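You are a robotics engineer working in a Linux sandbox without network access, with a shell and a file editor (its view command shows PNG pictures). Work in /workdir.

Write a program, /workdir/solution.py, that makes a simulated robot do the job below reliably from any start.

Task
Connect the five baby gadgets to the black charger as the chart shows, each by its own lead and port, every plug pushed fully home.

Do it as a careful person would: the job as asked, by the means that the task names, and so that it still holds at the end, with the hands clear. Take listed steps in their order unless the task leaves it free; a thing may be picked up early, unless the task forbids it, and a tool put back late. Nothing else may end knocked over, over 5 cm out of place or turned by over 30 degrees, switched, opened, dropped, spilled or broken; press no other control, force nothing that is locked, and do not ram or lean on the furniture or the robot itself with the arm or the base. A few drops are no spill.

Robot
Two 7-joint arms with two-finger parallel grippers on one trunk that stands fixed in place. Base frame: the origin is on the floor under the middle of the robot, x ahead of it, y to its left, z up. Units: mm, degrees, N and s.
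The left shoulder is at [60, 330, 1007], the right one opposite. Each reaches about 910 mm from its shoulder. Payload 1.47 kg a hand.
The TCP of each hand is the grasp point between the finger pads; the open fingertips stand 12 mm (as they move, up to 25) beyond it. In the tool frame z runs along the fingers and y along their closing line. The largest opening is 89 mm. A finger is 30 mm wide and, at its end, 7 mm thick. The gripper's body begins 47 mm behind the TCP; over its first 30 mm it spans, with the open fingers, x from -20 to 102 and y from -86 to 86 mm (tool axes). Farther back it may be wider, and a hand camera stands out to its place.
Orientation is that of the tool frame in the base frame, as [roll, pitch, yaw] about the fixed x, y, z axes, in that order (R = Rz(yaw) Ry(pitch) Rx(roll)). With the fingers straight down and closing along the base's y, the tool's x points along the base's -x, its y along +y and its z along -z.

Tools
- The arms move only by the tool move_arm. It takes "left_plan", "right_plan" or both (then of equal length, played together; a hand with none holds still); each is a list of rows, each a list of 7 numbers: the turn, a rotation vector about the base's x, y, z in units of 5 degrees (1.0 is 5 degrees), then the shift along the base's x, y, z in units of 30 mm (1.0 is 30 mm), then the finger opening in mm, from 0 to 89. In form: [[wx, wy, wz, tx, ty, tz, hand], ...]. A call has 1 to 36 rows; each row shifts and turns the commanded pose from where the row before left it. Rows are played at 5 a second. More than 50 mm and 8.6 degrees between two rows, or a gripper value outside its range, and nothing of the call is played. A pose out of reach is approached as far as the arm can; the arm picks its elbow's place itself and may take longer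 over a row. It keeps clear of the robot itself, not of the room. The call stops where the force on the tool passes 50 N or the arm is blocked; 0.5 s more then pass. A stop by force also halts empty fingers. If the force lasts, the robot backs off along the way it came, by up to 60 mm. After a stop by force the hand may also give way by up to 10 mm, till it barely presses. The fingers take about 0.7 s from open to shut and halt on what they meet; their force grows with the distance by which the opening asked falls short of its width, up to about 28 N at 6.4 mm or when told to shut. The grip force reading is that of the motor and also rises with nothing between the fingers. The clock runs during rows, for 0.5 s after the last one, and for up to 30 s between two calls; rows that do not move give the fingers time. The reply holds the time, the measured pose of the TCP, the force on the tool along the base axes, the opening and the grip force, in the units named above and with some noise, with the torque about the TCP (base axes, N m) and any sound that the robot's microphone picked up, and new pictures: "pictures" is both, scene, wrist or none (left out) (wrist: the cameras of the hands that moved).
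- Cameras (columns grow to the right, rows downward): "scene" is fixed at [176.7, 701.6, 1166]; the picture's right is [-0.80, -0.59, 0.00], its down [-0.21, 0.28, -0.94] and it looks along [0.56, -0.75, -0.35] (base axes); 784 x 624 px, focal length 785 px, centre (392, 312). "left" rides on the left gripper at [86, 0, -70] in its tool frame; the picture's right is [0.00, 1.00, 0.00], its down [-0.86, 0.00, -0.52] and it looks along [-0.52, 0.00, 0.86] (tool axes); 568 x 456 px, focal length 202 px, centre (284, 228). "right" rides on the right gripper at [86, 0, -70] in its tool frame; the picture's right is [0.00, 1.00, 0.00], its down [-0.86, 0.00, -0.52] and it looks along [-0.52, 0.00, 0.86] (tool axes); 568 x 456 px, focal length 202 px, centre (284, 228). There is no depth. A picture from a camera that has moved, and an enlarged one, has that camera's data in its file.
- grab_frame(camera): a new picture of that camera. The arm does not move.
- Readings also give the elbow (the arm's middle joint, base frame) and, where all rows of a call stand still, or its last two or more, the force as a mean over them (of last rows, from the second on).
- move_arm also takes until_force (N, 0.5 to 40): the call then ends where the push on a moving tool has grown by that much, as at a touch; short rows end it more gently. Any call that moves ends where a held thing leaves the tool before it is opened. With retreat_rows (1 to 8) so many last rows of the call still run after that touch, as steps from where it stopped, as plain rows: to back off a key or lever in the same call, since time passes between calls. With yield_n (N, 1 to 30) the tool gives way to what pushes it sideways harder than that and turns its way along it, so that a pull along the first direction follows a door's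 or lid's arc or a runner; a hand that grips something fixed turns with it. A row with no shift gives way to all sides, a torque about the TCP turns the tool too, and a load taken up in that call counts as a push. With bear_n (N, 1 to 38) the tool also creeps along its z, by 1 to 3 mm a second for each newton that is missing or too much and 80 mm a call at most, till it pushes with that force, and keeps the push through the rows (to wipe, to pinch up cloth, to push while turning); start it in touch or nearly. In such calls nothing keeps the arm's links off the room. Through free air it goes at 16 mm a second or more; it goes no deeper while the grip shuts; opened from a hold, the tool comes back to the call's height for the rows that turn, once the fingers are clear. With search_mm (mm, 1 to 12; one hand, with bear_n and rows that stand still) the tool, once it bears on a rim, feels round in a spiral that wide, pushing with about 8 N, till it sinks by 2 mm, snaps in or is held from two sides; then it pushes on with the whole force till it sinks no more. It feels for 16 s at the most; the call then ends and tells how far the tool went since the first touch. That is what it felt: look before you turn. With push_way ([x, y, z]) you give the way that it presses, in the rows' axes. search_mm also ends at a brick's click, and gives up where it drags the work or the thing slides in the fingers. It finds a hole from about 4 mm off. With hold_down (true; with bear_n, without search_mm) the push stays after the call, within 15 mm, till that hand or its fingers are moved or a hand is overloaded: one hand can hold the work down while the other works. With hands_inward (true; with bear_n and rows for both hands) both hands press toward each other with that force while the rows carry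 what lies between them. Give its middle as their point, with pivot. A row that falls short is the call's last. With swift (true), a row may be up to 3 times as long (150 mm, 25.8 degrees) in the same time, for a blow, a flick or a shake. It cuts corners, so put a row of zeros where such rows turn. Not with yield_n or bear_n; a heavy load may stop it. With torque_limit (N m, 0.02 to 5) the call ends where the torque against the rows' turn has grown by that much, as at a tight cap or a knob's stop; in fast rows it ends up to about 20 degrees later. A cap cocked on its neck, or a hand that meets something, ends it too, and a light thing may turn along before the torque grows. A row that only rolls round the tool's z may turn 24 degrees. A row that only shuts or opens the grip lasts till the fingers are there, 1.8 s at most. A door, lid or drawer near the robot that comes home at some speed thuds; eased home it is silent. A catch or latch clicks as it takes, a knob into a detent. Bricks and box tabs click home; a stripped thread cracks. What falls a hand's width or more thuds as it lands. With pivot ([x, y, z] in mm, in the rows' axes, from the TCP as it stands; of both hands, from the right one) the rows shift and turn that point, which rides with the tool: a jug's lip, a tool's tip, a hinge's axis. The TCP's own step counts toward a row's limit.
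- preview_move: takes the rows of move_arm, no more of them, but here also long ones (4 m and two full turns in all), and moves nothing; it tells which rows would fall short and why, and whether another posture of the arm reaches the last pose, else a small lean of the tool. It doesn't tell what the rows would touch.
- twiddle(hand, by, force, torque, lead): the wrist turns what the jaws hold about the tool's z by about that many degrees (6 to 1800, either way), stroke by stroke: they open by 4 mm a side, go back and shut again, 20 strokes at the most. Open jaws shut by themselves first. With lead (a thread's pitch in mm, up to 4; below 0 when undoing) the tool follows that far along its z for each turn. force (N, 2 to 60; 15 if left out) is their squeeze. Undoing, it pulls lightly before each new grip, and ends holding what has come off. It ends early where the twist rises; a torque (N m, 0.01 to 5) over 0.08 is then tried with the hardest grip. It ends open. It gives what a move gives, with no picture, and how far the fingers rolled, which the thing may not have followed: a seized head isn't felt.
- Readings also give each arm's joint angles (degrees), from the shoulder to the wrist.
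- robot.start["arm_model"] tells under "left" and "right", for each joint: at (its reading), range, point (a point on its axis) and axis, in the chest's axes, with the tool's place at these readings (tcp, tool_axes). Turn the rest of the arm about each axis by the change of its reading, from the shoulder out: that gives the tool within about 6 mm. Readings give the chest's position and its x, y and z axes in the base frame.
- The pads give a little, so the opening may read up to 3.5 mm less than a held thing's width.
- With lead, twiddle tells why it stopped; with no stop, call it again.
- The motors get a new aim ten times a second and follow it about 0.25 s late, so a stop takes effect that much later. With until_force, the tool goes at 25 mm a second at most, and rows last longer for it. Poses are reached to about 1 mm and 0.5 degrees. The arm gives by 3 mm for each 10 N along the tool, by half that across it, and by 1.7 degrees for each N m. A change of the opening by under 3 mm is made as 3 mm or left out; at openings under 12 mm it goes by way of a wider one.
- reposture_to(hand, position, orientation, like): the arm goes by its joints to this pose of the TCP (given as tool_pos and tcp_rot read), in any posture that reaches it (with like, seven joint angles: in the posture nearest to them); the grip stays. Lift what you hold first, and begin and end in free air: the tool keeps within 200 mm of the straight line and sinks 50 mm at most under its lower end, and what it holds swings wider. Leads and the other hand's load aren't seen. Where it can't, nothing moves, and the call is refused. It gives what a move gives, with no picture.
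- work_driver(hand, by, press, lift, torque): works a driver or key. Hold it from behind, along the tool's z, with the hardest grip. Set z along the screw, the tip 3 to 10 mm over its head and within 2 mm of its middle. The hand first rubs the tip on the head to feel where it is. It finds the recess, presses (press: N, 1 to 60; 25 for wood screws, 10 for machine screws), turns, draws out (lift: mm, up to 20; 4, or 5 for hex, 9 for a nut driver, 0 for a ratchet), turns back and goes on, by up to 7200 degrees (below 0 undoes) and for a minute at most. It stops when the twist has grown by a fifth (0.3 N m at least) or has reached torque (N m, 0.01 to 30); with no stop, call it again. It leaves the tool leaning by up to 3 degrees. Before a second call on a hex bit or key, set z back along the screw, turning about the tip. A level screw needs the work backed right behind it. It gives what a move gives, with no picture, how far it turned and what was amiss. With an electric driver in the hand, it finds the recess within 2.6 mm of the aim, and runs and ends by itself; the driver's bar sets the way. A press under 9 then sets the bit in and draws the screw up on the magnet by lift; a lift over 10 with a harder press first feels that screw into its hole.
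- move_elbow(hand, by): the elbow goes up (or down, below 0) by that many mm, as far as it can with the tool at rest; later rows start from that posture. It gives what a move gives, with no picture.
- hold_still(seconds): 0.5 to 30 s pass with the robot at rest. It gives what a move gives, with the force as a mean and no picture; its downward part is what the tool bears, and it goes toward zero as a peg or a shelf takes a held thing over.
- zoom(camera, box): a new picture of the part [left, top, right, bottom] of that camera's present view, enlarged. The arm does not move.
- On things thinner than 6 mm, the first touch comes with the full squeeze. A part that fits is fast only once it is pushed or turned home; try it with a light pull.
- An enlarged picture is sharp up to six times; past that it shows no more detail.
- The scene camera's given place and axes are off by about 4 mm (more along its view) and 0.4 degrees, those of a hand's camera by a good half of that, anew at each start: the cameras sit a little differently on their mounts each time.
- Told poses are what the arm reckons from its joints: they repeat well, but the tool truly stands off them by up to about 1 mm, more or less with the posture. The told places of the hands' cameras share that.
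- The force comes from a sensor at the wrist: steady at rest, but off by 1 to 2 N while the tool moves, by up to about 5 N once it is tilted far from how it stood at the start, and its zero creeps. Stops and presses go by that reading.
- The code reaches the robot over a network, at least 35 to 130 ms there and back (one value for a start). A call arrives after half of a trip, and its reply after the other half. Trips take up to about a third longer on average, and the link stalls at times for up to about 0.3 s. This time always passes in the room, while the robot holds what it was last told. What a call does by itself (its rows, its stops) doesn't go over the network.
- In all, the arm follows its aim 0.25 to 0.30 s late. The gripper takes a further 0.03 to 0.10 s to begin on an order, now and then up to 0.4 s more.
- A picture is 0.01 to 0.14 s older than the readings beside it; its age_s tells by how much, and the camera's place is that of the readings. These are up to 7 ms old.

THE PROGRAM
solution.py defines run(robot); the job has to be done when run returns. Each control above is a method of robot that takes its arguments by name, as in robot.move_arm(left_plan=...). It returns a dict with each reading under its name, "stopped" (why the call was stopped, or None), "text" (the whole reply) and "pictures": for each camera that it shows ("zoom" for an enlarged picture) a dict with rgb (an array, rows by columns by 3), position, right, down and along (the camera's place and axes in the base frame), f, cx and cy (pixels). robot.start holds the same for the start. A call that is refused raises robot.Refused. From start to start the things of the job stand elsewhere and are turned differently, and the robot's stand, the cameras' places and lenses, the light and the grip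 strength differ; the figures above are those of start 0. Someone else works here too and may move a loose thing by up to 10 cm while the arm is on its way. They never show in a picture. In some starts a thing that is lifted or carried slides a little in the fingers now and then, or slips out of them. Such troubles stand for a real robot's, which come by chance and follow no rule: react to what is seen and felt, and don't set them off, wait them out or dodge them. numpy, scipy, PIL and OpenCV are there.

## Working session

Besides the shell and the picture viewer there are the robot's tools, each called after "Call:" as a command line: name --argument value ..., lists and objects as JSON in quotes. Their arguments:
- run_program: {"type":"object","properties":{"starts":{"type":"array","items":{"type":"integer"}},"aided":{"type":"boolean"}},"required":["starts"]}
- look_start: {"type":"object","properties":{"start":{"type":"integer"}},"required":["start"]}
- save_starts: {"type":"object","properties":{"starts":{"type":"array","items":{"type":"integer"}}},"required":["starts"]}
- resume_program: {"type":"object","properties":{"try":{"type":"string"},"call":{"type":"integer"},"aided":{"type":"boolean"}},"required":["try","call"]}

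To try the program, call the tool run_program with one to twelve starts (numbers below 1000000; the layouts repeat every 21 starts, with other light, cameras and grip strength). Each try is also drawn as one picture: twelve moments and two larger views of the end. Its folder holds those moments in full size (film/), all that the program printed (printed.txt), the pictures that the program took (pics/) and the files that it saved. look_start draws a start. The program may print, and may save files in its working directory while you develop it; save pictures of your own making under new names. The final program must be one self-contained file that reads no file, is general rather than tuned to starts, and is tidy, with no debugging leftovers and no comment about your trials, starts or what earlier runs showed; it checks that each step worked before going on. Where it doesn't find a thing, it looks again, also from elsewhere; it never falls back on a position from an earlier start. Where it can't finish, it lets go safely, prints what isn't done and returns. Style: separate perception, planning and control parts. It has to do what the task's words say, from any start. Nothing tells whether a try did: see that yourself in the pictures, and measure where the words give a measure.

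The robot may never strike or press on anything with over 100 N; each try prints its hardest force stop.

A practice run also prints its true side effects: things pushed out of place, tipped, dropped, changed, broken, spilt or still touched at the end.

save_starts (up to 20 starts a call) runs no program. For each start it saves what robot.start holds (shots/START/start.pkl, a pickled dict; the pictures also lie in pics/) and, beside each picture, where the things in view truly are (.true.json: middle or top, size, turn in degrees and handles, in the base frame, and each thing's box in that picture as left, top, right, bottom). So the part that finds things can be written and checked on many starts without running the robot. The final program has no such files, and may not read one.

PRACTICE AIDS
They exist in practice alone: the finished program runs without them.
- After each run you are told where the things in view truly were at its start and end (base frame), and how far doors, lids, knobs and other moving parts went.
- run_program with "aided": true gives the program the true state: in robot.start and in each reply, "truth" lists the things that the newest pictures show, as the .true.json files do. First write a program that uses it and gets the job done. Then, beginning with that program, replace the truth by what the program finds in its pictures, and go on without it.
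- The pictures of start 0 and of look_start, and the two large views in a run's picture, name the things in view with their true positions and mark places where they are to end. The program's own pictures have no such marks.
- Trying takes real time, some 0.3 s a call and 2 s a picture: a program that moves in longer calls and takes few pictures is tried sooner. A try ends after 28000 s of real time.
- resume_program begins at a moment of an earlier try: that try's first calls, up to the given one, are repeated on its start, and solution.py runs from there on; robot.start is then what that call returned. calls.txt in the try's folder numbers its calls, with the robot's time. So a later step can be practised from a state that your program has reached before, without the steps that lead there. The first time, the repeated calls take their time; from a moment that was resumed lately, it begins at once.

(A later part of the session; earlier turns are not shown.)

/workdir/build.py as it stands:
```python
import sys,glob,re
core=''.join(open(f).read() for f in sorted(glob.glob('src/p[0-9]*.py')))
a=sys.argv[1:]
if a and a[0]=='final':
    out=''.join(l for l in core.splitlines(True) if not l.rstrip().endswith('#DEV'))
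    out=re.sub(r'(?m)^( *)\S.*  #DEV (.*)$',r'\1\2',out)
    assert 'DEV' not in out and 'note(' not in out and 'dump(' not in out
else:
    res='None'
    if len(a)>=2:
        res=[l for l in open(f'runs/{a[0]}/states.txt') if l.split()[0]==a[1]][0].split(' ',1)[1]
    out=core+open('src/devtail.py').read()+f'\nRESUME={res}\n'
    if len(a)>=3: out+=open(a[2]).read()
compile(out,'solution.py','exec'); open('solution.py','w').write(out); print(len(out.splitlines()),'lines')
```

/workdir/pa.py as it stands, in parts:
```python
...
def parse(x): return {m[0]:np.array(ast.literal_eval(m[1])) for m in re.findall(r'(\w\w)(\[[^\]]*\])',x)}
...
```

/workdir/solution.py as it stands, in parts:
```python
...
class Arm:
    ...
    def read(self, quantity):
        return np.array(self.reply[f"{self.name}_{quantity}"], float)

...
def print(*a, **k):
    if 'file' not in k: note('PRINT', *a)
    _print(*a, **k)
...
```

```bash
cd /workdir && cat src/p2_scene.py
```

```text
# ---------------------------------------------------------------------------------------------
# Perception: leads and plugs
# ---------------------------------------------------------------------------------------------

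WOOD = np.float32([150, 126, 90])
# These stand out from the wood only once the light's hue is taken out; under glare that would falsify the others.
WARM_COLOURS = ("yellow", "red")


@dataclass
class Sighting:
    """A plug as it lies on the table."""
    colour: str
    pose: np.ndarray
    breadth: float


def glossy_yellow(rgb):
    """Where a yellow plug mirrors the light: paler than its cord, but brighter and less red than the wood."""
    hue, saturation, value = hsv(rgb)
    patches = (42 < hue) & (hue < 64) & (saturation > 0.46) & (value > 0.62)
    return cv2.morphologyEx(patches.astype(np.uint8), cv2.MORPH_OPEN, disc(5)) > 0


class TableMap:
    """Where each lead lies, from above, at one cell a millimetre."""

    def __init__(self, views, table, low, high):
        self.table = table
        self.origin = np.array(low, float)
        xs, ys = np.meshgrid(np.arange(low[0], high[0]), np.arange(low[1], high[1]), indexing="ij")
        points = np.stack([xs, ys, np.full(xs.shape, table + 5.0)], axis=-1)
        distance = np.array([np.where(view.shows(points), view.depth(points) / view.focal
                                      * np.linalg.norm(points - view.eye, axis=-1), np.inf) for view in views])
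        self.views, self.source = views, distance.argmin(axis=0)
        self.rgb, balanced = np.zeros((2, *xs.shape, 3), np.float32)
        for index, view in enumerate(views):
            part = (self.source == index) & np.isfinite(distance[index])
            if part.any():
                blur = max(0.5, 0.4 * view.focal / (view.eye[2] - table))
                colours = sample(view.smooth(blur), view.project(points))[part]
                ground = np.median(colours, axis=0)
                self.rgb[part] = unburnt(colours) * WOOD.mean() / ground.mean()
                balanced[part] = colours * WOOD / ground
        self.masks, warm_masks = colour_masks(self.rgb), colour_masks(balanced)
        warm_masks["yellow"] |= glossy_yellow(balanced)
        for colour in LEAD_COLOURS:
            mask = (warm_masks if colour in WARM_COLOURS else self.masks)[colour]
            _, labels, stats, _ = cv2.connectedComponentsWithStats(mask.astype(np.uint8))
            self.masks[colour] = mask & (stats[:, cv2.CC_STAT_AREA] > 20)[labels]

    def points(self, colour):
        return np.argwhere(self.masks[colour]) + self.origin

    def cord_near(self, colour, point):
        """The middle and the yaw of the piece of bare cord next to a point; None if there is none."""
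        points = self.points(colour)
        distances = np.linalg.norm(points - point, axis=1)
        if distances.min(initial=np.inf) > 15:
            return None
        piece = points[np.linalg.norm(points - points[distances.argmin()], axis=1) < 15]
        if len(piece) < 40:
            return None
        spread, axes = np.linalg.eigh(np.cov(piece.T))
        return (piece.mean(axis=0), np.degrees(np.arctan2(axes[1, 1], axes[0, 1]))) if spread[0] < 7 else None

    def lying_on(self, colour):
        """The colours of the leads that lie across this one, and so hide pieces of it."""
        count, labels = cv2.connectedComponents(self.masks[colour].astype(np.uint8))
        pieces = [np.argwhere(labels == label) for label in range(1, count)]
        others = {c: cv2.dilate(mask.astype(np.uint8), disc(5)) for c, mask in self.masks.items() if c != colour}
        found = set()
        while len(pieces) > 1:
            joined = pieces.pop()
            links = [cKDTree(joined).query(piece) for piece in pieces]
            nearest = np.argmin([gaps.min() for gaps, _ in links])
            gaps, ends = links[nearest]
            gap = np.linspace(pieces[nearest][gaps.argmin()], joined[ends[gaps.argmin()]], 12).round().astype(int)
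            found |= {other for other, mask in others.items() if mask[tuple(gap.T)].mean() > 0.4}
            pieces[nearest] = np.concatenate([pieces[nearest], joined])
        return found

    def slack(self, colour, first, last):
        """How much longer a lead is, at the least, than the straight line between its plugs."""
        span, (x, y) = np.linalg.norm(last - first), unit(last - first)
        along, aside = ((self.points(colour) - first) @ [(x, -y), (y, x)]).T
        course = [(at, np.median(aside[np.abs(along - at) < 5])) for at in np.linspace(0, span, int(span / 20) + 2)
                  if np.sum(np.abs(along - at) < 5) > 15]
        steps = np.diff(np.reshape(course, (-1, 2)), axis=0)
        return np.sum(np.linalg.norm(steps, axis=1) - steps[:, 0])

    def shadows(self, sighting, point):
        """Whether the sighting is where a thing held up at that point shows in the map."""
        return any(np.linalg.norm(view.on_plane(view.project(point), 2, self.table + 5)[:2] - sighting.pose[:2]) < 18
                   for view in self.views if view.shows(point))

    def held_up(self, sighting, height):
        """Where a sighted thing is if it doesn't lie on the table but is held up at that height."""
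        view = self.views[self.source[tuple((sighting.pose[:2] - self.origin).astype(int))]]
        return view.on_plane(view.project(sighting.pose[:3]), 2, height)

    def shows(self, colour, point):
        """Whether any of the pictures has that colour at a point of the room."""
        return any(colour_masks(sample(view.smooth(1.5), view.project(point)[None, None]), 0.8)[colour].any()
                   for view in self.views if view.shows(point))

    def cover(self, mask, centre, yaw, along, across):
        """The share of a rectangle, given in axes at centre turned by yaw, that the mask covers."""
        u, v = np.meshgrid(np.arange(*along), np.arange(*across))
        cells = transform(frame(*centre, 0, yaw), np.stack([u, v, 0 * u], axis=-1))[..., :2] - self.origin
        return float(cv2.remap(mask.astype(np.float32), cells[..., 1].astype(np.float32),
                               cells[..., 0].astype(np.float32), cv2.INTER_LINEAR).mean())

    def plugs(self, colour):
        """Every plug of that colour: a stout patch with a cord at one end."""
        mask = self.masks[colour]
        others = np.any([m for c, m in self.masks.items() if c != colour], axis=0)
        bridged = cv2.morphologyEx(mask.astype(np.uint8), cv2.MORPH_CLOSE, disc(15)) > 0
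        solid = cv2.morphologyEx((mask | (bridged & others)).astype(np.uint8), cv2.MORPH_CLOSE, disc(3))
        for contour in cv2.findContours(solid, cv2.RETR_CCOMP, cv2.CHAIN_APPROX_SIMPLE)[0]:
            if cv2.contourArea(contour) < 450:
                cv2.drawContours(solid, [contour], -1, 1, -1)
        count, labels, stats, _ = cv2.connectedComponentsWithStats(cv2.morphologyEx(solid, cv2.MORPH_OPEN, disc(11)))
        found = []
        for label in range(1, count):
            if not 200 < stats[label, cv2.CC_STAT_AREA] < 1300:
                continue
            cells = np.argwhere(labels == label)
            spread, axes = np.linalg.eigh(np.cov(cells.T))
            centre = cells.mean(axis=0) + self.origin
            yaw = np.degrees(np.arctan2(axes[1, 1], axes[0, 1]))
            half = np.sqrt(3 * spread[1])
            if self.cover(solid, centre, yaw, (half + 4, half + 22), (-7, 8)) > \
                    self.cover(solid, centre, yaw, (-half - 22, -half - 4), (-7, 8)):
                yaw += 180
            pose = np.array([*centre, self.table + PLUG_THICKNESS / 2, unwrap(yaw, 0), 0, 0])
            found.append(Sighting(colour, pose, np.sqrt(12 * spread[0])))
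        return found

    def plug_near(self, colour, point):
        return next((plug for plug in self.plugs(colour) if np.linalg.norm(plug.pose[:2] - point[:2]) < 25), None)


def table_height(left, right):
    """The level at which the leads in two pictures, taken side by side, fall on one another."""
    masks = [colour_masks(view.smooth(0.6)) for view in (left, right)]
    levels = np.arange(right.eye[2] - 520, right.eye[2] - 200)
    agreement = np.zeros(len(levels))
    for colour in LEAD_COLOURS:
        stout = [cv2.GaussianBlur(mask[colour].astype(np.float32), (0, 0), 2.0) ** 2 for mask in masks]
        rows, columns = np.nonzero(stout[0] > 0.1)
        pixels = np.column_stack([columns, rows])[None] + 0.5
        for index, level in enumerate(levels if len(rows) else ()):
            points = left.on_plane(pixels, 2, level)
            agreement[index] += np.sum(stout[0][rows, columns] * right.shows(points)
                                       * sample(stout[1], right.project(points)))
    return levels[agreement.argmax()] - PLUG_THICKNESS / 2 if agreement.max() > 20 else None


def find_hanging_plug(views, colour, edge):
    """Where a plug hangs below a point of the table's edge, from pictures taken side by side; None if unclear."""
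    sightings = []
    for view in views:
        mask = colour_masks(view.smooth(1.0))[colour].astype(np.uint8)
        pixels = np.argwhere(mask)[:, ::-1] + 0.5
        points = view.on_plane(pixels, 0, edge[0] - 25)
        _, aside, up = (points - edge).T
        thickness = 2 * cv2.distanceTransform(mask, cv2.DIST_L2, 5)[mask > 0] * view.depth(points) / view.focal
        thickness *= (np.abs(aside) < 130) & (-350 < up) & (up < 10)
        if thickness.max(initial=0) < PLUG_THICKNESS:
            return None
        stoutest = pixels[thickness.argmax()]
        near = np.linalg.norm(pixels - stoutest, axis=1) * view.depth(points) / view.focal < PLUG_LENGTH
        sightings.append((view, pixels[near & (thickness > 0.7 * thickness.max())].mean(axis=0)))
    point = triangulate(sightings)
    agreed = all(np.linalg.norm(view.project(point) - pixel) < 12 for view, pixel in sightings)
    return point if agreed and -120 < point[0] - edge[0] < 25 else None


def fit_lying_plug(views, sighting, sizes):
    """The shape and exact pose of a plug near the sighting, and how well the pictures bear it out."""
    images = [colour_field(view, sighting.colour) for view in views]
    x, y, z, yaw, _, _ = sighting.pose
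    fits = []
    for shape in (Shape(size, on_side) for size in sizes for on_side in (False, True)):
        resting = (x, y, z + (shape.height - PLUG_THICKNESS) / 2, yaw, 0, 0)
        fits.append((shape, *fit_outline(plug_outline(shape), views, images, resting,
                                         (8, 8, 1.5, 15, 3, 6), (5, 3, 2, 1.2, 0.8))))
    note("  fits", *[f"{u:.2f} {s.size[0]}{int(s.on_side)} {p.round(1).tolist()}" for s, p, u in sorted(fits, key=lambda fit: -fit[2])[:2]])  #DEV
    return max(fits, key=lambda fit: fit[2] - 0.05 * fit[0].on_side)


def fit_held_plug(view, colour, shape, expected, square):
    """A gripped plug's pose in the hand, and how well the picture bears it out."""
    views, images = [view.from_hand()], [colour_field(view, colour)]
    fits = []
    for nod, spread in ((0, 2), (8, 5), (-8, 5), (16, 5), (-16, 5)):
        fits.append(fit_outline(held_outline(shape), views, images, shifted(expected, tilt=nod),
                                (1, 0.05, 1, 0.1, spread, 1 if square else 6), (3, 1.5, 1, 0.7)))
        if fits[-1][1] > 0.85:
            break
    return max(fits, key=lambda fit: fit[1])


def lies_across(view, colour, shape, pose):
    """Whether another lead hides part of a plug, and so lies on top of it."""
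    corners = np.array([(x, y, z) for x in (-0.4, 0.6) for y in (-0.35, 0.35) for z in (0, 0.4)])
    corners = transform(frame(*pose), corners * (PLUG_LENGTH, shape.width, shape.height))
    inside = np.zeros(view.rgb.shape[:2], np.uint8)
    cv2.fillConvexPoly(inside, cv2.convexHull(view.project(corners).astype(np.int32)), 1)
    others = np.any([mask for c, mask in colour_masks(view.smooth(1.5)).items() if c != colour], axis=0)
    return others[inside > 0].sum() > 0.06 * inside.sum()


# ---------------------------------------------------------------------------------------------
# Perception: sockets, labels and the chart
# ---------------------------------------------------------------------------------------------

@dataclass(eq=False)
class Socket:
    position: np.ndarray
    kind: str
    label: np.ndarray = None


def dark_spots(view, table):
    """Small dark patches on a plain ground that would be the size of a socket at its height."""
    value = view.smooth(0.7).max(axis=2)
    scale = view.focal / (view.eye[2] - table) / 1.25
    ground = cv2.morphologyEx(value, cv2.MORPH_CLOSE, np.ones((int(11 * scale) | 1,) * 2, np.uint8))
    darkness = 1 - value / np.maximum(ground, 1)
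    dark = ((darkness > 0.4) & (ground > 50)).astype(np.uint8)
    count, labels, stats, centres = cv2.connectedComponentsWithStats(dark)
    spots = []
    for label in range(1, count):
        left, top, wide, high, area = stats[label]
        point = view.on_plane(centres[label] + 0.5, 2, table + SOCKET_HEIGHT)
        scale = view.focal / max(view.depth(point), 1)
        rim = int(2.5 * scale) + 2
        if min(left, top) < rim or left + wide + rim > value.shape[1] or top + high + rim > value.shape[0]:
            continue
        if not (4.5 < wide / scale < 17 and 1.2 < high / scale < 10 and area > 0.5 * wide * high):
            continue
        box = np.s_[top - rim:top + high + rim, left - rim:left + wide + rim]
        own = (labels[box] == label).astype(np.uint8)
        ring = cv2.dilate(own, disc(2 * rim)) > cv2.dilate(own, disc(rim))
        if np.mean(darkness[box][ring] > 0.3) < 0.04:
            spots.append((centres[label] + 0.5, point, wide / scale, high / scale))
    return spots


def agreed_spots(views, table):
    """For each socket that two or more of the views agree on: its (view, pixel) pairs, its height and its kind."""
    spots = [(view, *spot) for view in views for spot in dark_spots(view, table)]
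    while spots:
        near = [np.linalg.norm(spot[2] - spots[0][2]) < 10 for spot in spots]
        group = [spot for spot, close in zip(spots, near) if close]
        spots = [spot for spot, close in zip(spots, near) if not close]
        if np.ptp([spot[0].eye[1] for spot in group]) < 50:
            continue
        sightings = [spot[:2] for spot in group]
        _, y, height = triangulate(sightings)
        _, _, _, wide, high = min(group, key=lambda spot: abs(spot[0].eye[1] - y))
        kind = "round" if wide < 2.2 * high else "port" if wide > 11.6 else "flat"
        if abs(height - table - SOCKET_HEIGHT) < 6 and wide < SOCKET_SIZE[kind][0] + 3:
            yield sightings, height, kind


def table_under_sockets(scans, table):
    """The table's exact height from the sockets above it; each scan is of one camera, whose errors then cancel."""
    heights = [height for views in scans for _, height, _ in agreed_spots(views, table)]
    return np.median(heights) - SOCKET_HEIGHT if heights else table


def find_sockets(views, table):
    """The sockets in the views, from the robot's left to its right."""
    sockets = []
    for sightings, _, kind in agreed_spots(views, table):
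        position = np.mean([view.on_plane(pixel, 2, table + SOCKET_HEIGHT) for view, pixel in sightings], axis=0)
        view = min((view for view, _ in sightings), key=lambda view: abs(view.eye[1] - position[1]))
        sockets.append(Socket(position, kind, face_text(view, position)))
    return sorted(sockets, key=lambda socket: -socket.position[1])


def refine_socket(view, socket, yaw):
    """The socket's exact place on its gadget's face, or None if the picture doesn't show it near there."""
    image = darkness_field(view)
    fits = []
    for up, aside in product((0, -4, -8), (0, 4, -4, 8, -8, 12, -12)):
        expected = (*(socket.position + (0, aside, up)), yaw, 0, 0)
        fits.append(fit_outline(socket_outline(socket.kind), [view], [image], expected,
                                (0.05, 3, 2, 0.05, 0.05, 0.05), (2.5, 1.5, 0.8, 0.6)))
        if fits[-1][1] > 0.85:
            break
    pose, support = max(fits, key=lambda fit: fit[1])
    note("  socket", len(fits), pose[:3] - socket.position, support)  #DEV
    # Its height can't have changed: if it seems lower, then the gadget stands nearer.
    height = np.clip(pose[2], socket.position[2] - 1.5, socket.position[2] + 1.5)
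    return view.on_plane(view.project(pose[:3]), 2, height) if support > 0.78 else None


def ink_of(picture):
    """How strongly each pixel belongs to dark writing."""
    grey = picture.max(axis=2)
    return 1 - grey / np.maximum(cv2.morphologyEx(grey, cv2.MORPH_CLOSE, np.ones((15, 15), np.uint8)), 1)


def cropped_word(ink):
    strokes = np.abs(np.diff(ink, axis=1)).sum(axis=1)
    rows = np.flatnonzero(strokes >= 0.45 * strokes.max())
    peaks = ink[rows[0]:rows[-1] + 1].max(axis=0)
    columns = np.flatnonzero(peaks >= 0.55 * np.percentile(peaks, 80))
    return ink[max(rows[0] - 4, 0):rows[-1] + 5, columns[0]:columns[-1] + 1]


def face_text(view, position):
    """The strip of a gadget's face that bears its name."""
    across, up = np.meshgrid(np.arange(48, -48, -0.3), np.arange(34, 9, -0.3))
    return ink_of(sample(view.smooth(0.5), view.project(position + np.stack([0 * up, across, up], axis=-1))))


def word_likeness(word, strip):
    """How well a word from the chart matches somewhere on a strip, at whatever size."""
    scores = [0.0]
    for width in np.arange(0.6, 0.92, 0.008) * strip.shape[1]:
        for stretch in (0.85, 1.0, 1.15):
            height = min(stretch * width * word.shape[0] / word.shape[1], strip.shape[0])
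            template = cv2.resize(word, (int(width), max(int(height), 1)))
            scores.append(cv2.matchTemplate(strip, template, cv2.TM_CCOEFF_NORMED).max())
    return max(scores)


def white_balanced(rgb):
    """The picture, with the bright half of its middle made neutral."""
    rows, columns, _ = np.array(rgb.shape) // 3
    middle = rgb[rows:-rows, columns:-columns].reshape(-1, 3)
    return rgb * 200 / np.median(middle[middle.min(axis=1) >= np.median(middle.min(axis=1))], axis=0)


def chart_bars(rgb):
    """(colour, pixels) of the leads that are drawn on the chart, one below the other; None if unclear."""
    hue, saturation, value = hsv(rgb)
    paper = (saturation < 0.33) & (value > 0.47)
    _, labels, stats, _ = cv2.connectedComponentsWithStats(np.uint8((saturation > 0.34) & (value > 0.25)))
    bars = []
    for label in np.flatnonzero((stats[:, 2] > 50) & (stats[:, 2] > 4 * stats[:, 3])):
        own = (labels == label).astype(np.uint8)
        if label and paper[cv2.dilate(own, disc(9)) > cv2.dilate(own, disc(5))].mean() > 0.8:
            bars.append(label)
    if len(bars) < len(LEAD_COLOURS):
        return None
    spans = stats[bars][:, (0, 2)]
    bars = np.array(bars)[np.argsort(np.abs(spans - np.median(spans, axis=0)).sum(axis=1))[:len(LEAD_COLOURS)]]
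    mismatch = np.array([[np.median(np.abs(unwrap(hue[labels == bar], middle) - middle)) for bar in bars]
                         for middle, _, _ in LEAD_COLOURS.values()])
    rows, columns = linear_sum_assignment(mismatch)
    if mismatch[rows, columns].max() > 30:
        return None
    return [(colour, np.argwhere(labels == bar)[:, ::-1] + 0.5) for colour, bar in zip(LEAD_COLOURS, bars[columns])]


def read_chart(view):
    """The chart's rows from the top: each lead's colour and its gadget's name. None if unclear."""
    rgb = white_balanced(view.smooth(0.6))
    bars = []
    for colour, pixels in chart_bars(rgb) or ():
        first, last = pixels[:, 0].min(), pixels[:, 0].max()
        ends = [(end, pixels[np.abs(pixels[:, 0] - end) < 0.08 * (last - first), 1].mean()) for end in (last, first)]
        bars.append((colour, ends))
    if not bars:
        return None
    # The hand cameras ride upside down, so the chart's top row is the picture's lowest.
    bars.sort(key=lambda bar: -bar[1][0][1])
    flat = np.float32([(end, 0.27 * row) for row in range(len(bars)) for end in (0, 1)])
    seen = np.float32([end for _, ends in bars for end in ends])
    homography, _ = cv2.findHomography(flat, seen)
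    if homography is None or np.abs(cv2.perspectiveTransform(flat[None], homography) - seen).max() > 4:
        return None
    rows = []
    for row, (colour, _) in enumerate(bars):
        patch = np.stack(np.meshgrid(np.arange(1.03, 2.09, 0.004), 0.27 * row + np.arange(-0.15, 0.06, 0.004)), -1)
        rows.append((colour, cropped_word(ink_of(sample(rgb, cv2.perspectiveTransform(patch, homography))))))
    return rows
```

```bash
cd /workdir && python build.py final && python - <<'EOF'
import ast,re,collections
s=open('solution.py').read(); t=ast.parse(s)
print('long',[i+1 for i,l in enumerate(s.splitlines()) if len(l)>120])
names=collections.Counter(re.findall(r'[A-Za-z_]\w*',s))
defs=set()
for n in ast.walk(t):
    if isinstance(n,(ast.FunctionDef,ast.ClassDef)): defs.add(n.name)
    if isinstance(n,ast.Name) and isinstance(n.ctx,ast.Store): defs.add(n.id)
    if isinstance(n,ast.Attribute) and isinstance(n.ctx,ast.Store): defs.add(n.attr)
    if isinstance(n,ast.alias): defs.add(n.asname or n.name)
print('once',[d for d in defs if names[d]<2])
for f in ast.walk(t):
    if isinstance(f,ast.FunctionDef):
        st={n.id for n in ast.walk(f) if isinstance(n,ast.Name) and isinstance(n.ctx,ast.Store)}|{a.arg for a in f.args.args}
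        ld={n.id for n in ast.walk(f) if isinstance(n,ast.Name) and isinstance(n.ctx,ast.Load)}
        u=st-ld-{'_','self'}
        if u: print(f.name,u)
# undefined globals
import builtins,symtable
top=symtable.symtable(s,'s','exec'); G={x.get_name() for x in top.get_symbols() if x.is_assigned() or x.is_imported() or x.is_namespace()}
def walk(tb):
    for x in tb.get_symbols():
        if x.is_global() and x.is_referenced() and x.get_name() not in G and not hasattr(builtins,x.get_name()): print('undefined',tb.get_name(),x.get_name())
    for c in tb.get_children(): walk(c)
walk(top)
EOF
rm -rf src_v39; cp -r src src_v39; cp solution.py final_b.py
```

```text
2340 lines
long []
once []
```

```bash
cd /workdir && cat src/p3_planning.py | head -380
```

```text
# ---------------------------------------------------------------------------------------------
# Planning: what goes where, and in which order
# ---------------------------------------------------------------------------------------------

SHOULDER = np.array([60.0, 330.0])
WRIST_BEHIND_HAND = 245.0
WRIST_REACH = 715.0
CHARGER_HEIGHT = 74.0
GADGET_HEIGHT = 165.0
# A depth is a distance in front of the row of sockets.
TABLE_DEPTH = 200.0
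HANGING_DEPTH = 80.0
STAGING_DEPTH = 120.0
BEND_DEPTH = 130.0
LEAST_HAND_GAP = 220.0
MOST_MOVES = 9
MOST_FETCHES = 4


@dataclass(eq=False)
class Connection:
    """One plug and the socket that it belongs in. A detour is a try at which no one arm could take it there;
    pulled_to is where it is seen if its lead has pulled the gadget out of the row."""
    colour: str
    size: str
    socket: Socket
    home: bool = False
    snapped: bool = False
    tries: int = 0
    detours: int = 0
    pulled_to: np.ndarray = None

    def __str__(self):
        return f"{self.size} {self.colour} plug"

    @property
    def seat(self):
        """Where the middle of the plug is once it is home."""
        return self.socket.position - (PLUG_LENGTH / 2, 0, 0)


@dataclass(eq=False)
class Lead:
    """A lead with its two connections, the places at which taking hold of it has failed, and
    (place, size) of the plugs that have been looked at closely."""
    colour: str
    ends: tuple
    length: float = 250.0
    moves: int = 0
    fetches: int = 0
    bad_places: list = field(default_factory=list)
    known_sizes: list = field(default_factory=list)

    def __str__(self):
        return f"{self.colour} lead"

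    def other(self, end):
        return self.ends[self.ends[0] is end]

    @property
    def is_tied(self):
        return any(end.home for end in self.ends)

    @property
    def tether(self):
        """How far the loose plug can lie from the bend of the cord that leaves the other one's socket."""
        return np.sqrt((self.length - 57) ** 2 - (BEND_DEPTH - PLUG_LENGTH / 2) ** 2)

    def loop(self):
        """How the cord will lie once both plugs are home."""
        first, last = (end.seat[:2] for end in self.ends)
        share = np.linspace(0, 1, 80)[:, None]
        weights = (1 - share) ** (3, 2, 1, 0) * share ** (0, 1, 2, 3) * (1, 3, 3, 1)
        bows = [weights @ [first, first - (out, 0), last - (out, 0), last] for out in range(100, 260, 10)]
        return min(bows, key=lambda bow: abs(np.linalg.norm(np.diff(bow, axis=0), axis=1).sum() + 8 - self.length))


@dataclass
class Bench:
    """The table's height and the row of sockets, from the robot's left to its right."""
    table: float
    sockets: list

    @property
    def ports(self):
        return [socket for socket in self.sockets if socket.kind == "port"]

    @property
    def gadgets(self):
        return [socket for socket in self.sockets if socket.kind != "port"]

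    @property
    def middle(self):
        return (self.sockets[0].position[1] + self.sockets[-1].position[1]) / 2

    @property
    def line(self):
        """Slope and offset of the line along which most of the fronts stand."""
        x, y, _ = np.transpose([socket.position for socket in self.gadgets])
        slope = np.median([(x[i] - x[k]) / (y[i] - y[k]) for i in range(len(x)) for k in range(i)])
        return slope, np.median(x - slope * y)

    @property
    def yaw(self):
        return -np.degrees(np.arctan(self.line[0]))

    @property
    def standing_out(self):
        return [socket for socket in self.sockets
                if np.polyval(self.line, socket.position[1]) - socket.position[0] > 2.5]

    def slide(self, socket, y):
        """Takes over that a socket has moved along the row, and with a port the whole charger."""
        shift = (0, y - socket.position[1], 0)
        for moved in self.ports if socket.kind == "port" else [socket]:
            moved.position = moved.position + shift

    def relocate(self, sockets, found):
        """Takes over what was found for these sockets; tells whether each of them was among it."""
        def mismatch(old, new):
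            return np.sum((new.position - old.position) ** 2) + 1e6 * ((old.kind == "port") != (new.kind == "port"))

        costs = np.array([[mismatch(old, new) for new in found] for old in sockets])
        rows, columns = linear_sum_assignment(costs.reshape(len(sockets), len(found)))
        if len(rows) < len(sockets) or np.any(costs[rows, columns] > 120 ** 2):
            return False
        shifts = [found[column].position - old.position for old, column in zip(sockets, columns) if old.kind == "port"]
        # The ports move as one; if they seem not to, one has been taken for another.
        if shifts and np.ptp(shifts, axis=0)[1] > PORT_PITCH / 2:
            return False
        for port in self.ports if shifts else ():
            port.position = port.position + np.mean(shifts, axis=0)
        for old, column in zip(sockets, columns):
            old.position, old.kind, old.label = found[column].position, found[column].kind, found[column].label
        return True

    def face(self, y):
        """How far ahead the fronts of the gadgets stand."""
        x, ys, _ = np.transpose([socket.position for socket in self.sockets[::-1]])
        return np.interp(y, ys, x)

    def depth(self, points):
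        return self.face(points[..., 1]) - points[..., 0]

    def clearance(self, points):
        """The least distance by which points stay in front of the gadgets or above them."""
        over_charger = np.abs(points[:, 1] - self.ports[2].position[1]) < 3 * PORT_PITCH - 6
        top = self.table + np.where(over_charger, CHARGER_HEIGHT, GADGET_HEIGHT)
        return np.maximum(self.depth(points), points[:, 2] - top).min()


def assign_sockets(chart, bench):
    """The leads with the sockets that the chart gives them; None if its names can't be told apart."""
    likeness = np.array([[word_likeness(word, socket.label) for socket in bench.gadgets] for _, word in chart])
    rows, columns = linear_sum_assignment(-likeness)
    note("likeness", columns, (100 * likeness[rows, columns]).round())  #DEV
    if np.sort(likeness[rows, columns])[1] < 0.6:
        return None
    return [Lead(colour, (Connection(colour, "large", port), Connection(colour, "small", bench.gadgets[column])))
            for (colour, _), port, column in zip(chart, bench.ports, columns)]


def match_plugs(lead, table_map):
    """{open connection: sighting} for a lead's loose plugs; notes where a plug has left its seat."""
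    plugs = table_map.plugs(lead.colour)
    seen = [plug for plug in plugs if not any(end.home and table_map.shadows(plug, end.seat) for end in lead.ends)]
    for end in lead.ends:
        end.pulled_to = None
        if end.home and seen and not (table_map.shows(lead.colour, end.seat)
                                      or any(table_map.shadows(plug, end.seat) for plug in plugs)):
            one_too_many = len(seen) > sum(not each.home for each in lead.ends)
            places = np.array([table_map.held_up(plug, end.seat[2]) for plug in seen])
            distances = np.linalg.norm(places - end.seat, axis=1)
            note("  not seen at home", end, places, distances)  #DEV
            # A plug that has snapped in takes its gadget along sooner than it comes out.
            if end.snapped and distances.min() < (120 if one_too_many else 60):
                end.pulled_to = places[distances.argmin()]
                del seen[distances.argmin()]
            elif one_too_many:
                end.home = False
    waiting = [end for end in lead.ends if not end.home]

    def mismatch(end, sighting):
        sizes = [size for place, size in lead.known_sizes if np.linalg.norm(place - sighting.pose[:2]) < 15]
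        width = PLUG_WIDTH[sizes[-1]] if sizes else sighting.breadth - 0.5
        return (width - PLUG_WIDTH[end.size]) ** 2 + 0.005 * abs(sighting.pose[1] - end.seat[1])

    costs = np.array([[mismatch(end, sighting) for sighting in seen] for end in waiting], float)
    matched = {waiting[row]: seen[column]
               for row, column in zip(*linear_sum_assignment(costs.reshape(len(waiting), len(seen))))}
    if len(matched) == 2:
        first, second = (sighting.pose[:2] for sighting in matched.values())
        lead.length = max(lead.length, np.linalg.norm(first - second))
    return matched


def plug_places(lead, sightings, table_map):
    """Where a lead's loose plugs lie. One that is hidden is put at the far end of its cord, a bad place."""
    places = {end: sightings[end].pose[:2] for end in lead.ends if end in sightings}
    cord = table_map.points(lead.colour)
    for end in lead.ends:
        if not end.home and end not in places and len(cord):
            other = lead.other(end)
            places[end] = cord[np.linalg.norm(cord - places.get(other, other.seat[:2]), axis=1).argmax()]
            lead.bad_places.append(places[end])
            note("  hidden", end, places[end])  #DEV
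    return places


def nearness(places, points, margin):
    """1 for places within the margin of any of the points, and 0 for those well beyond it."""
    if len(points) == 0:
        return np.zeros(places.shape[:-1])
    return np.exp(-(np.maximum(cKDTree(points).query(places)[0] - margin, 0) / 11) ** 2)


def ramp(value, start, width):
    return np.maximum((value - start) / width, 0)


def overreach(side, places):
    """The trouble of places that are far from an arm's shoulder."""
    return ramp(np.linalg.norm(places - SHOULDER * [1, side], axis=-1), WRIST_REACH - 40, 15)


def hanging_leg(connection):
    """Points under the part of a plugged-in cord that doesn't rest on the table."""
    return connection.socket.position[:2] - np.outer(np.arange(0, HANGING_DEPTH, 5), (1, 0))


def bend(connection):
    return connection.socket.position[:2] - (BEND_DEPTH, 0)


@dataclass
class Obstacle:
    """A lead as it is in the way of the others: (points, margin, weight) parts, and its loop if closed."""
    parts: list
    loop: np.ndarray = None

    def crowding(self, places):
        return np.max([weight * nearness(places, points, margin) for points, margin, weight in self.parts], axis=0)

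    def encloses(self, places):
        x, y = self.loop[np.argsort(self.loop[:, 1])].T
        return places[..., 0] > np.interp(places[..., 1], y, x, left=np.inf, right=np.inf) - 6

    def snag(self, places, anchors, goal):
        """How badly a cord from places to anchors, lying under the loop, would wrap it on the way to goal."""
        if self.loop is None:
            return 0.0
        cords = np.linspace(places, anchors + 0 * places, 16)
        doubled_back = (cords[..., 1] - goal[1]) * np.sign(places[:, 1] - goal[1])
        passed = self.encloses(cords) & (np.abs(cords[..., 1] - goal[1]) < np.abs(places[:, 1] - goal[1]) + 1)
        return np.minimum(ramp(np.max(doubled_back * passed, axis=0), 10, 60), 1.2)


class Layings:
    """Many ways at once of laying down a straight lead that runs along y: each turns and shifts it."""

    def __init__(self, centres, slants):
        self.centres = centres
        self.rotations = Rotation.from_euler("z", slants[:, None], degrees=True).as_matrix()[:, :2, :2]

    def laid(self, points):
        return np.einsum("nij,...j->...ni", self.rotations, points) + self.centres

    def origins(self, places):
        return np.einsum("nji,nj->ni", self.rotations, places - self.centres)


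@dataclass
class LaidObstacle(Obstacle):
    """A straight lead as it is in the way after each of the layings."""
    layings: Layings = None

    def crowding(self, places):
        return super().crowding(self.layings.origins(places))


@dataclass(eq=False)
class Drag:
    """Taking a lead by its cord, at grip, and shifting it over the table."""
    lead: Lead
    grip: np.ndarray
    shift: np.ndarray


@dataclass(eq=False)
class Lift:
    """Taking a lead by its plugs, at grips, with the left and the right hand, and laying them at goals."""
    lead: Lead
    grips: np.ndarray
    goals: np.ndarray
    slant: float


@dataclass(eq=False)
class Fetch:
    """Taking a plug that hangs below a point of the table's edge, and laying it with one of the goal poses."""
    lead: Lead
    edge: np.ndarray
    goals: list


class Forecast:
    """Finds the order of the leads in which they hook, bury and snag one another least.

    places holds where the plug of each open connection lies. A trouble of 1 is about a failed try.
    """

    def __init__(self, leads, places, table_map, bench):
        self.places, self.table_map, self.bench = places, table_map, bench
        self.open = [lead for lead in leads if any(end in places for end in lead.ends)]
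        self.now = {lead: self.as_it_lies(lead) for lead in leads}
        self.closed = {lead: Obstacle([(lead.loop(), 16, 1.0), *((hanging_leg(end), 20, 1.5) for end in lead.ends)],
                                      lead.loop()) for lead in self.open}
        self.crossings = {(upper, lower): 1.0 for lower in self.open for colour in table_map.lying_on(lower.colour)
                          for upper in leads if upper.colour == colour}
        self.troubles = {lead: self.trouble(lead, self.loose_places(lead), self.now, self.crossings)
                         for lead in self.open}

    def loose_places(self, lead):
        return {end: self.places[end][None] for end in lead.ends if end in self.places}

    def as_it_lies(self, lead):
        home = [end for end in lead.ends if end.home]
        cord = self.table_map.points(lead.colour)
        cord = cord[self.bench.depth(cord) > HANGING_DEPTH - 20] if len(home) == 2 else cord
        parts = [(cord, 14, 1.0) if home else (cord, 11, 0.35),
                 ([self.places[end] for end in lead.ends if end in self.places], 25, 1.0),
                 *((hanging_leg(end), 20, 1.5) for end in home)]
        return Obstacle(parts, lead.loop() if len(home) == 2 else None)

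    def remoteness(self, places):
        """The trouble of places at the table's edge or too far aside for the cameras."""
        return (ramp(self.bench.depth(places), TABLE_DEPTH - 15, 15)
                + ramp(np.abs(places[..., 1] - self.bench.middle), 470, 40))

    def awkwardness(self, lead, places):
        """The trouble of taking hold at places, whatever the other leads do."""
        depth = self.bench.depth(places)
        return (np.minimum(ramp(-depth, -44, 12), 1.5) + ramp(-depth, -64, 150) + self.remoteness(places)
                + sum(0.7 * nearness(places, [bad], 12) for bad in lead.bad_places))

    def entanglement(self, lead, other, crossings):
        """The trouble of moving a lead along the table while it lies under the other one, or on it."""
        return (2.0 * (other in self.open) * crossings.get((other, lead), 0)
                + 0.7 * (not lead.is_tied) * crossings.get((lead, other), 0))

    def trouble(self, lead, places, now, crossings):
        """For candidate places of a lead's loose plugs: a function that, given the leads that are closed
        before it, tells the trouble of beginning with either end."""
        others = [other for other in now if other is not lead]
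        own, by_other = {}, {}
        for first, place in places.items():
            second = lead.other(first)
            picks = [(first, place, places.get(second, bend(second)))]
            own[first] = 0.0
            if second in places:
                offset = places[second] - bend(first)
                distance = np.linalg.norm(offset, axis=1)
                trailed = bend(first) + offset * np.minimum(lead.tether / distance, 1)[:, None]
                picks.append((second, trailed, bend(first)))
                # A slack cord pushes the loose plug about, even over the edge; a taut one trails it past the others.
                pushing = np.minimum(ramp(lead.tether - distance, 25, 110), 0.7)
                own[first] = (pushing * (1 + ramp(self.bench.depth(places[second]), 110, 25))
                              + ramp(distance, lead.tether, 1000) + 0.7 * (first.detours > 0))
            own[first] += sum(self.awkwardness(lead, at) for _, at, _ in picks)
            for other in others:
                loose, closed = (
                    sum(obstacle.crowding(at) + obstacle.snag(at, anchor, end.seat) for end, at, anchor in picks)
                    for obstacle in (now[other], self.closed.get(other, now[other])))
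                by_other[first, other] = loose + self.entanglement(lead, other, crossings), closed
        delay = 0.3 * lead.is_tied
        return lambda before: {first: own[first] + delay * len(before)
                               + sum(by_other[first, other][other in before] for other in others) for first in places}

    def totals(self, troubles):
        """The trouble in all for each order of the open leads."""
```

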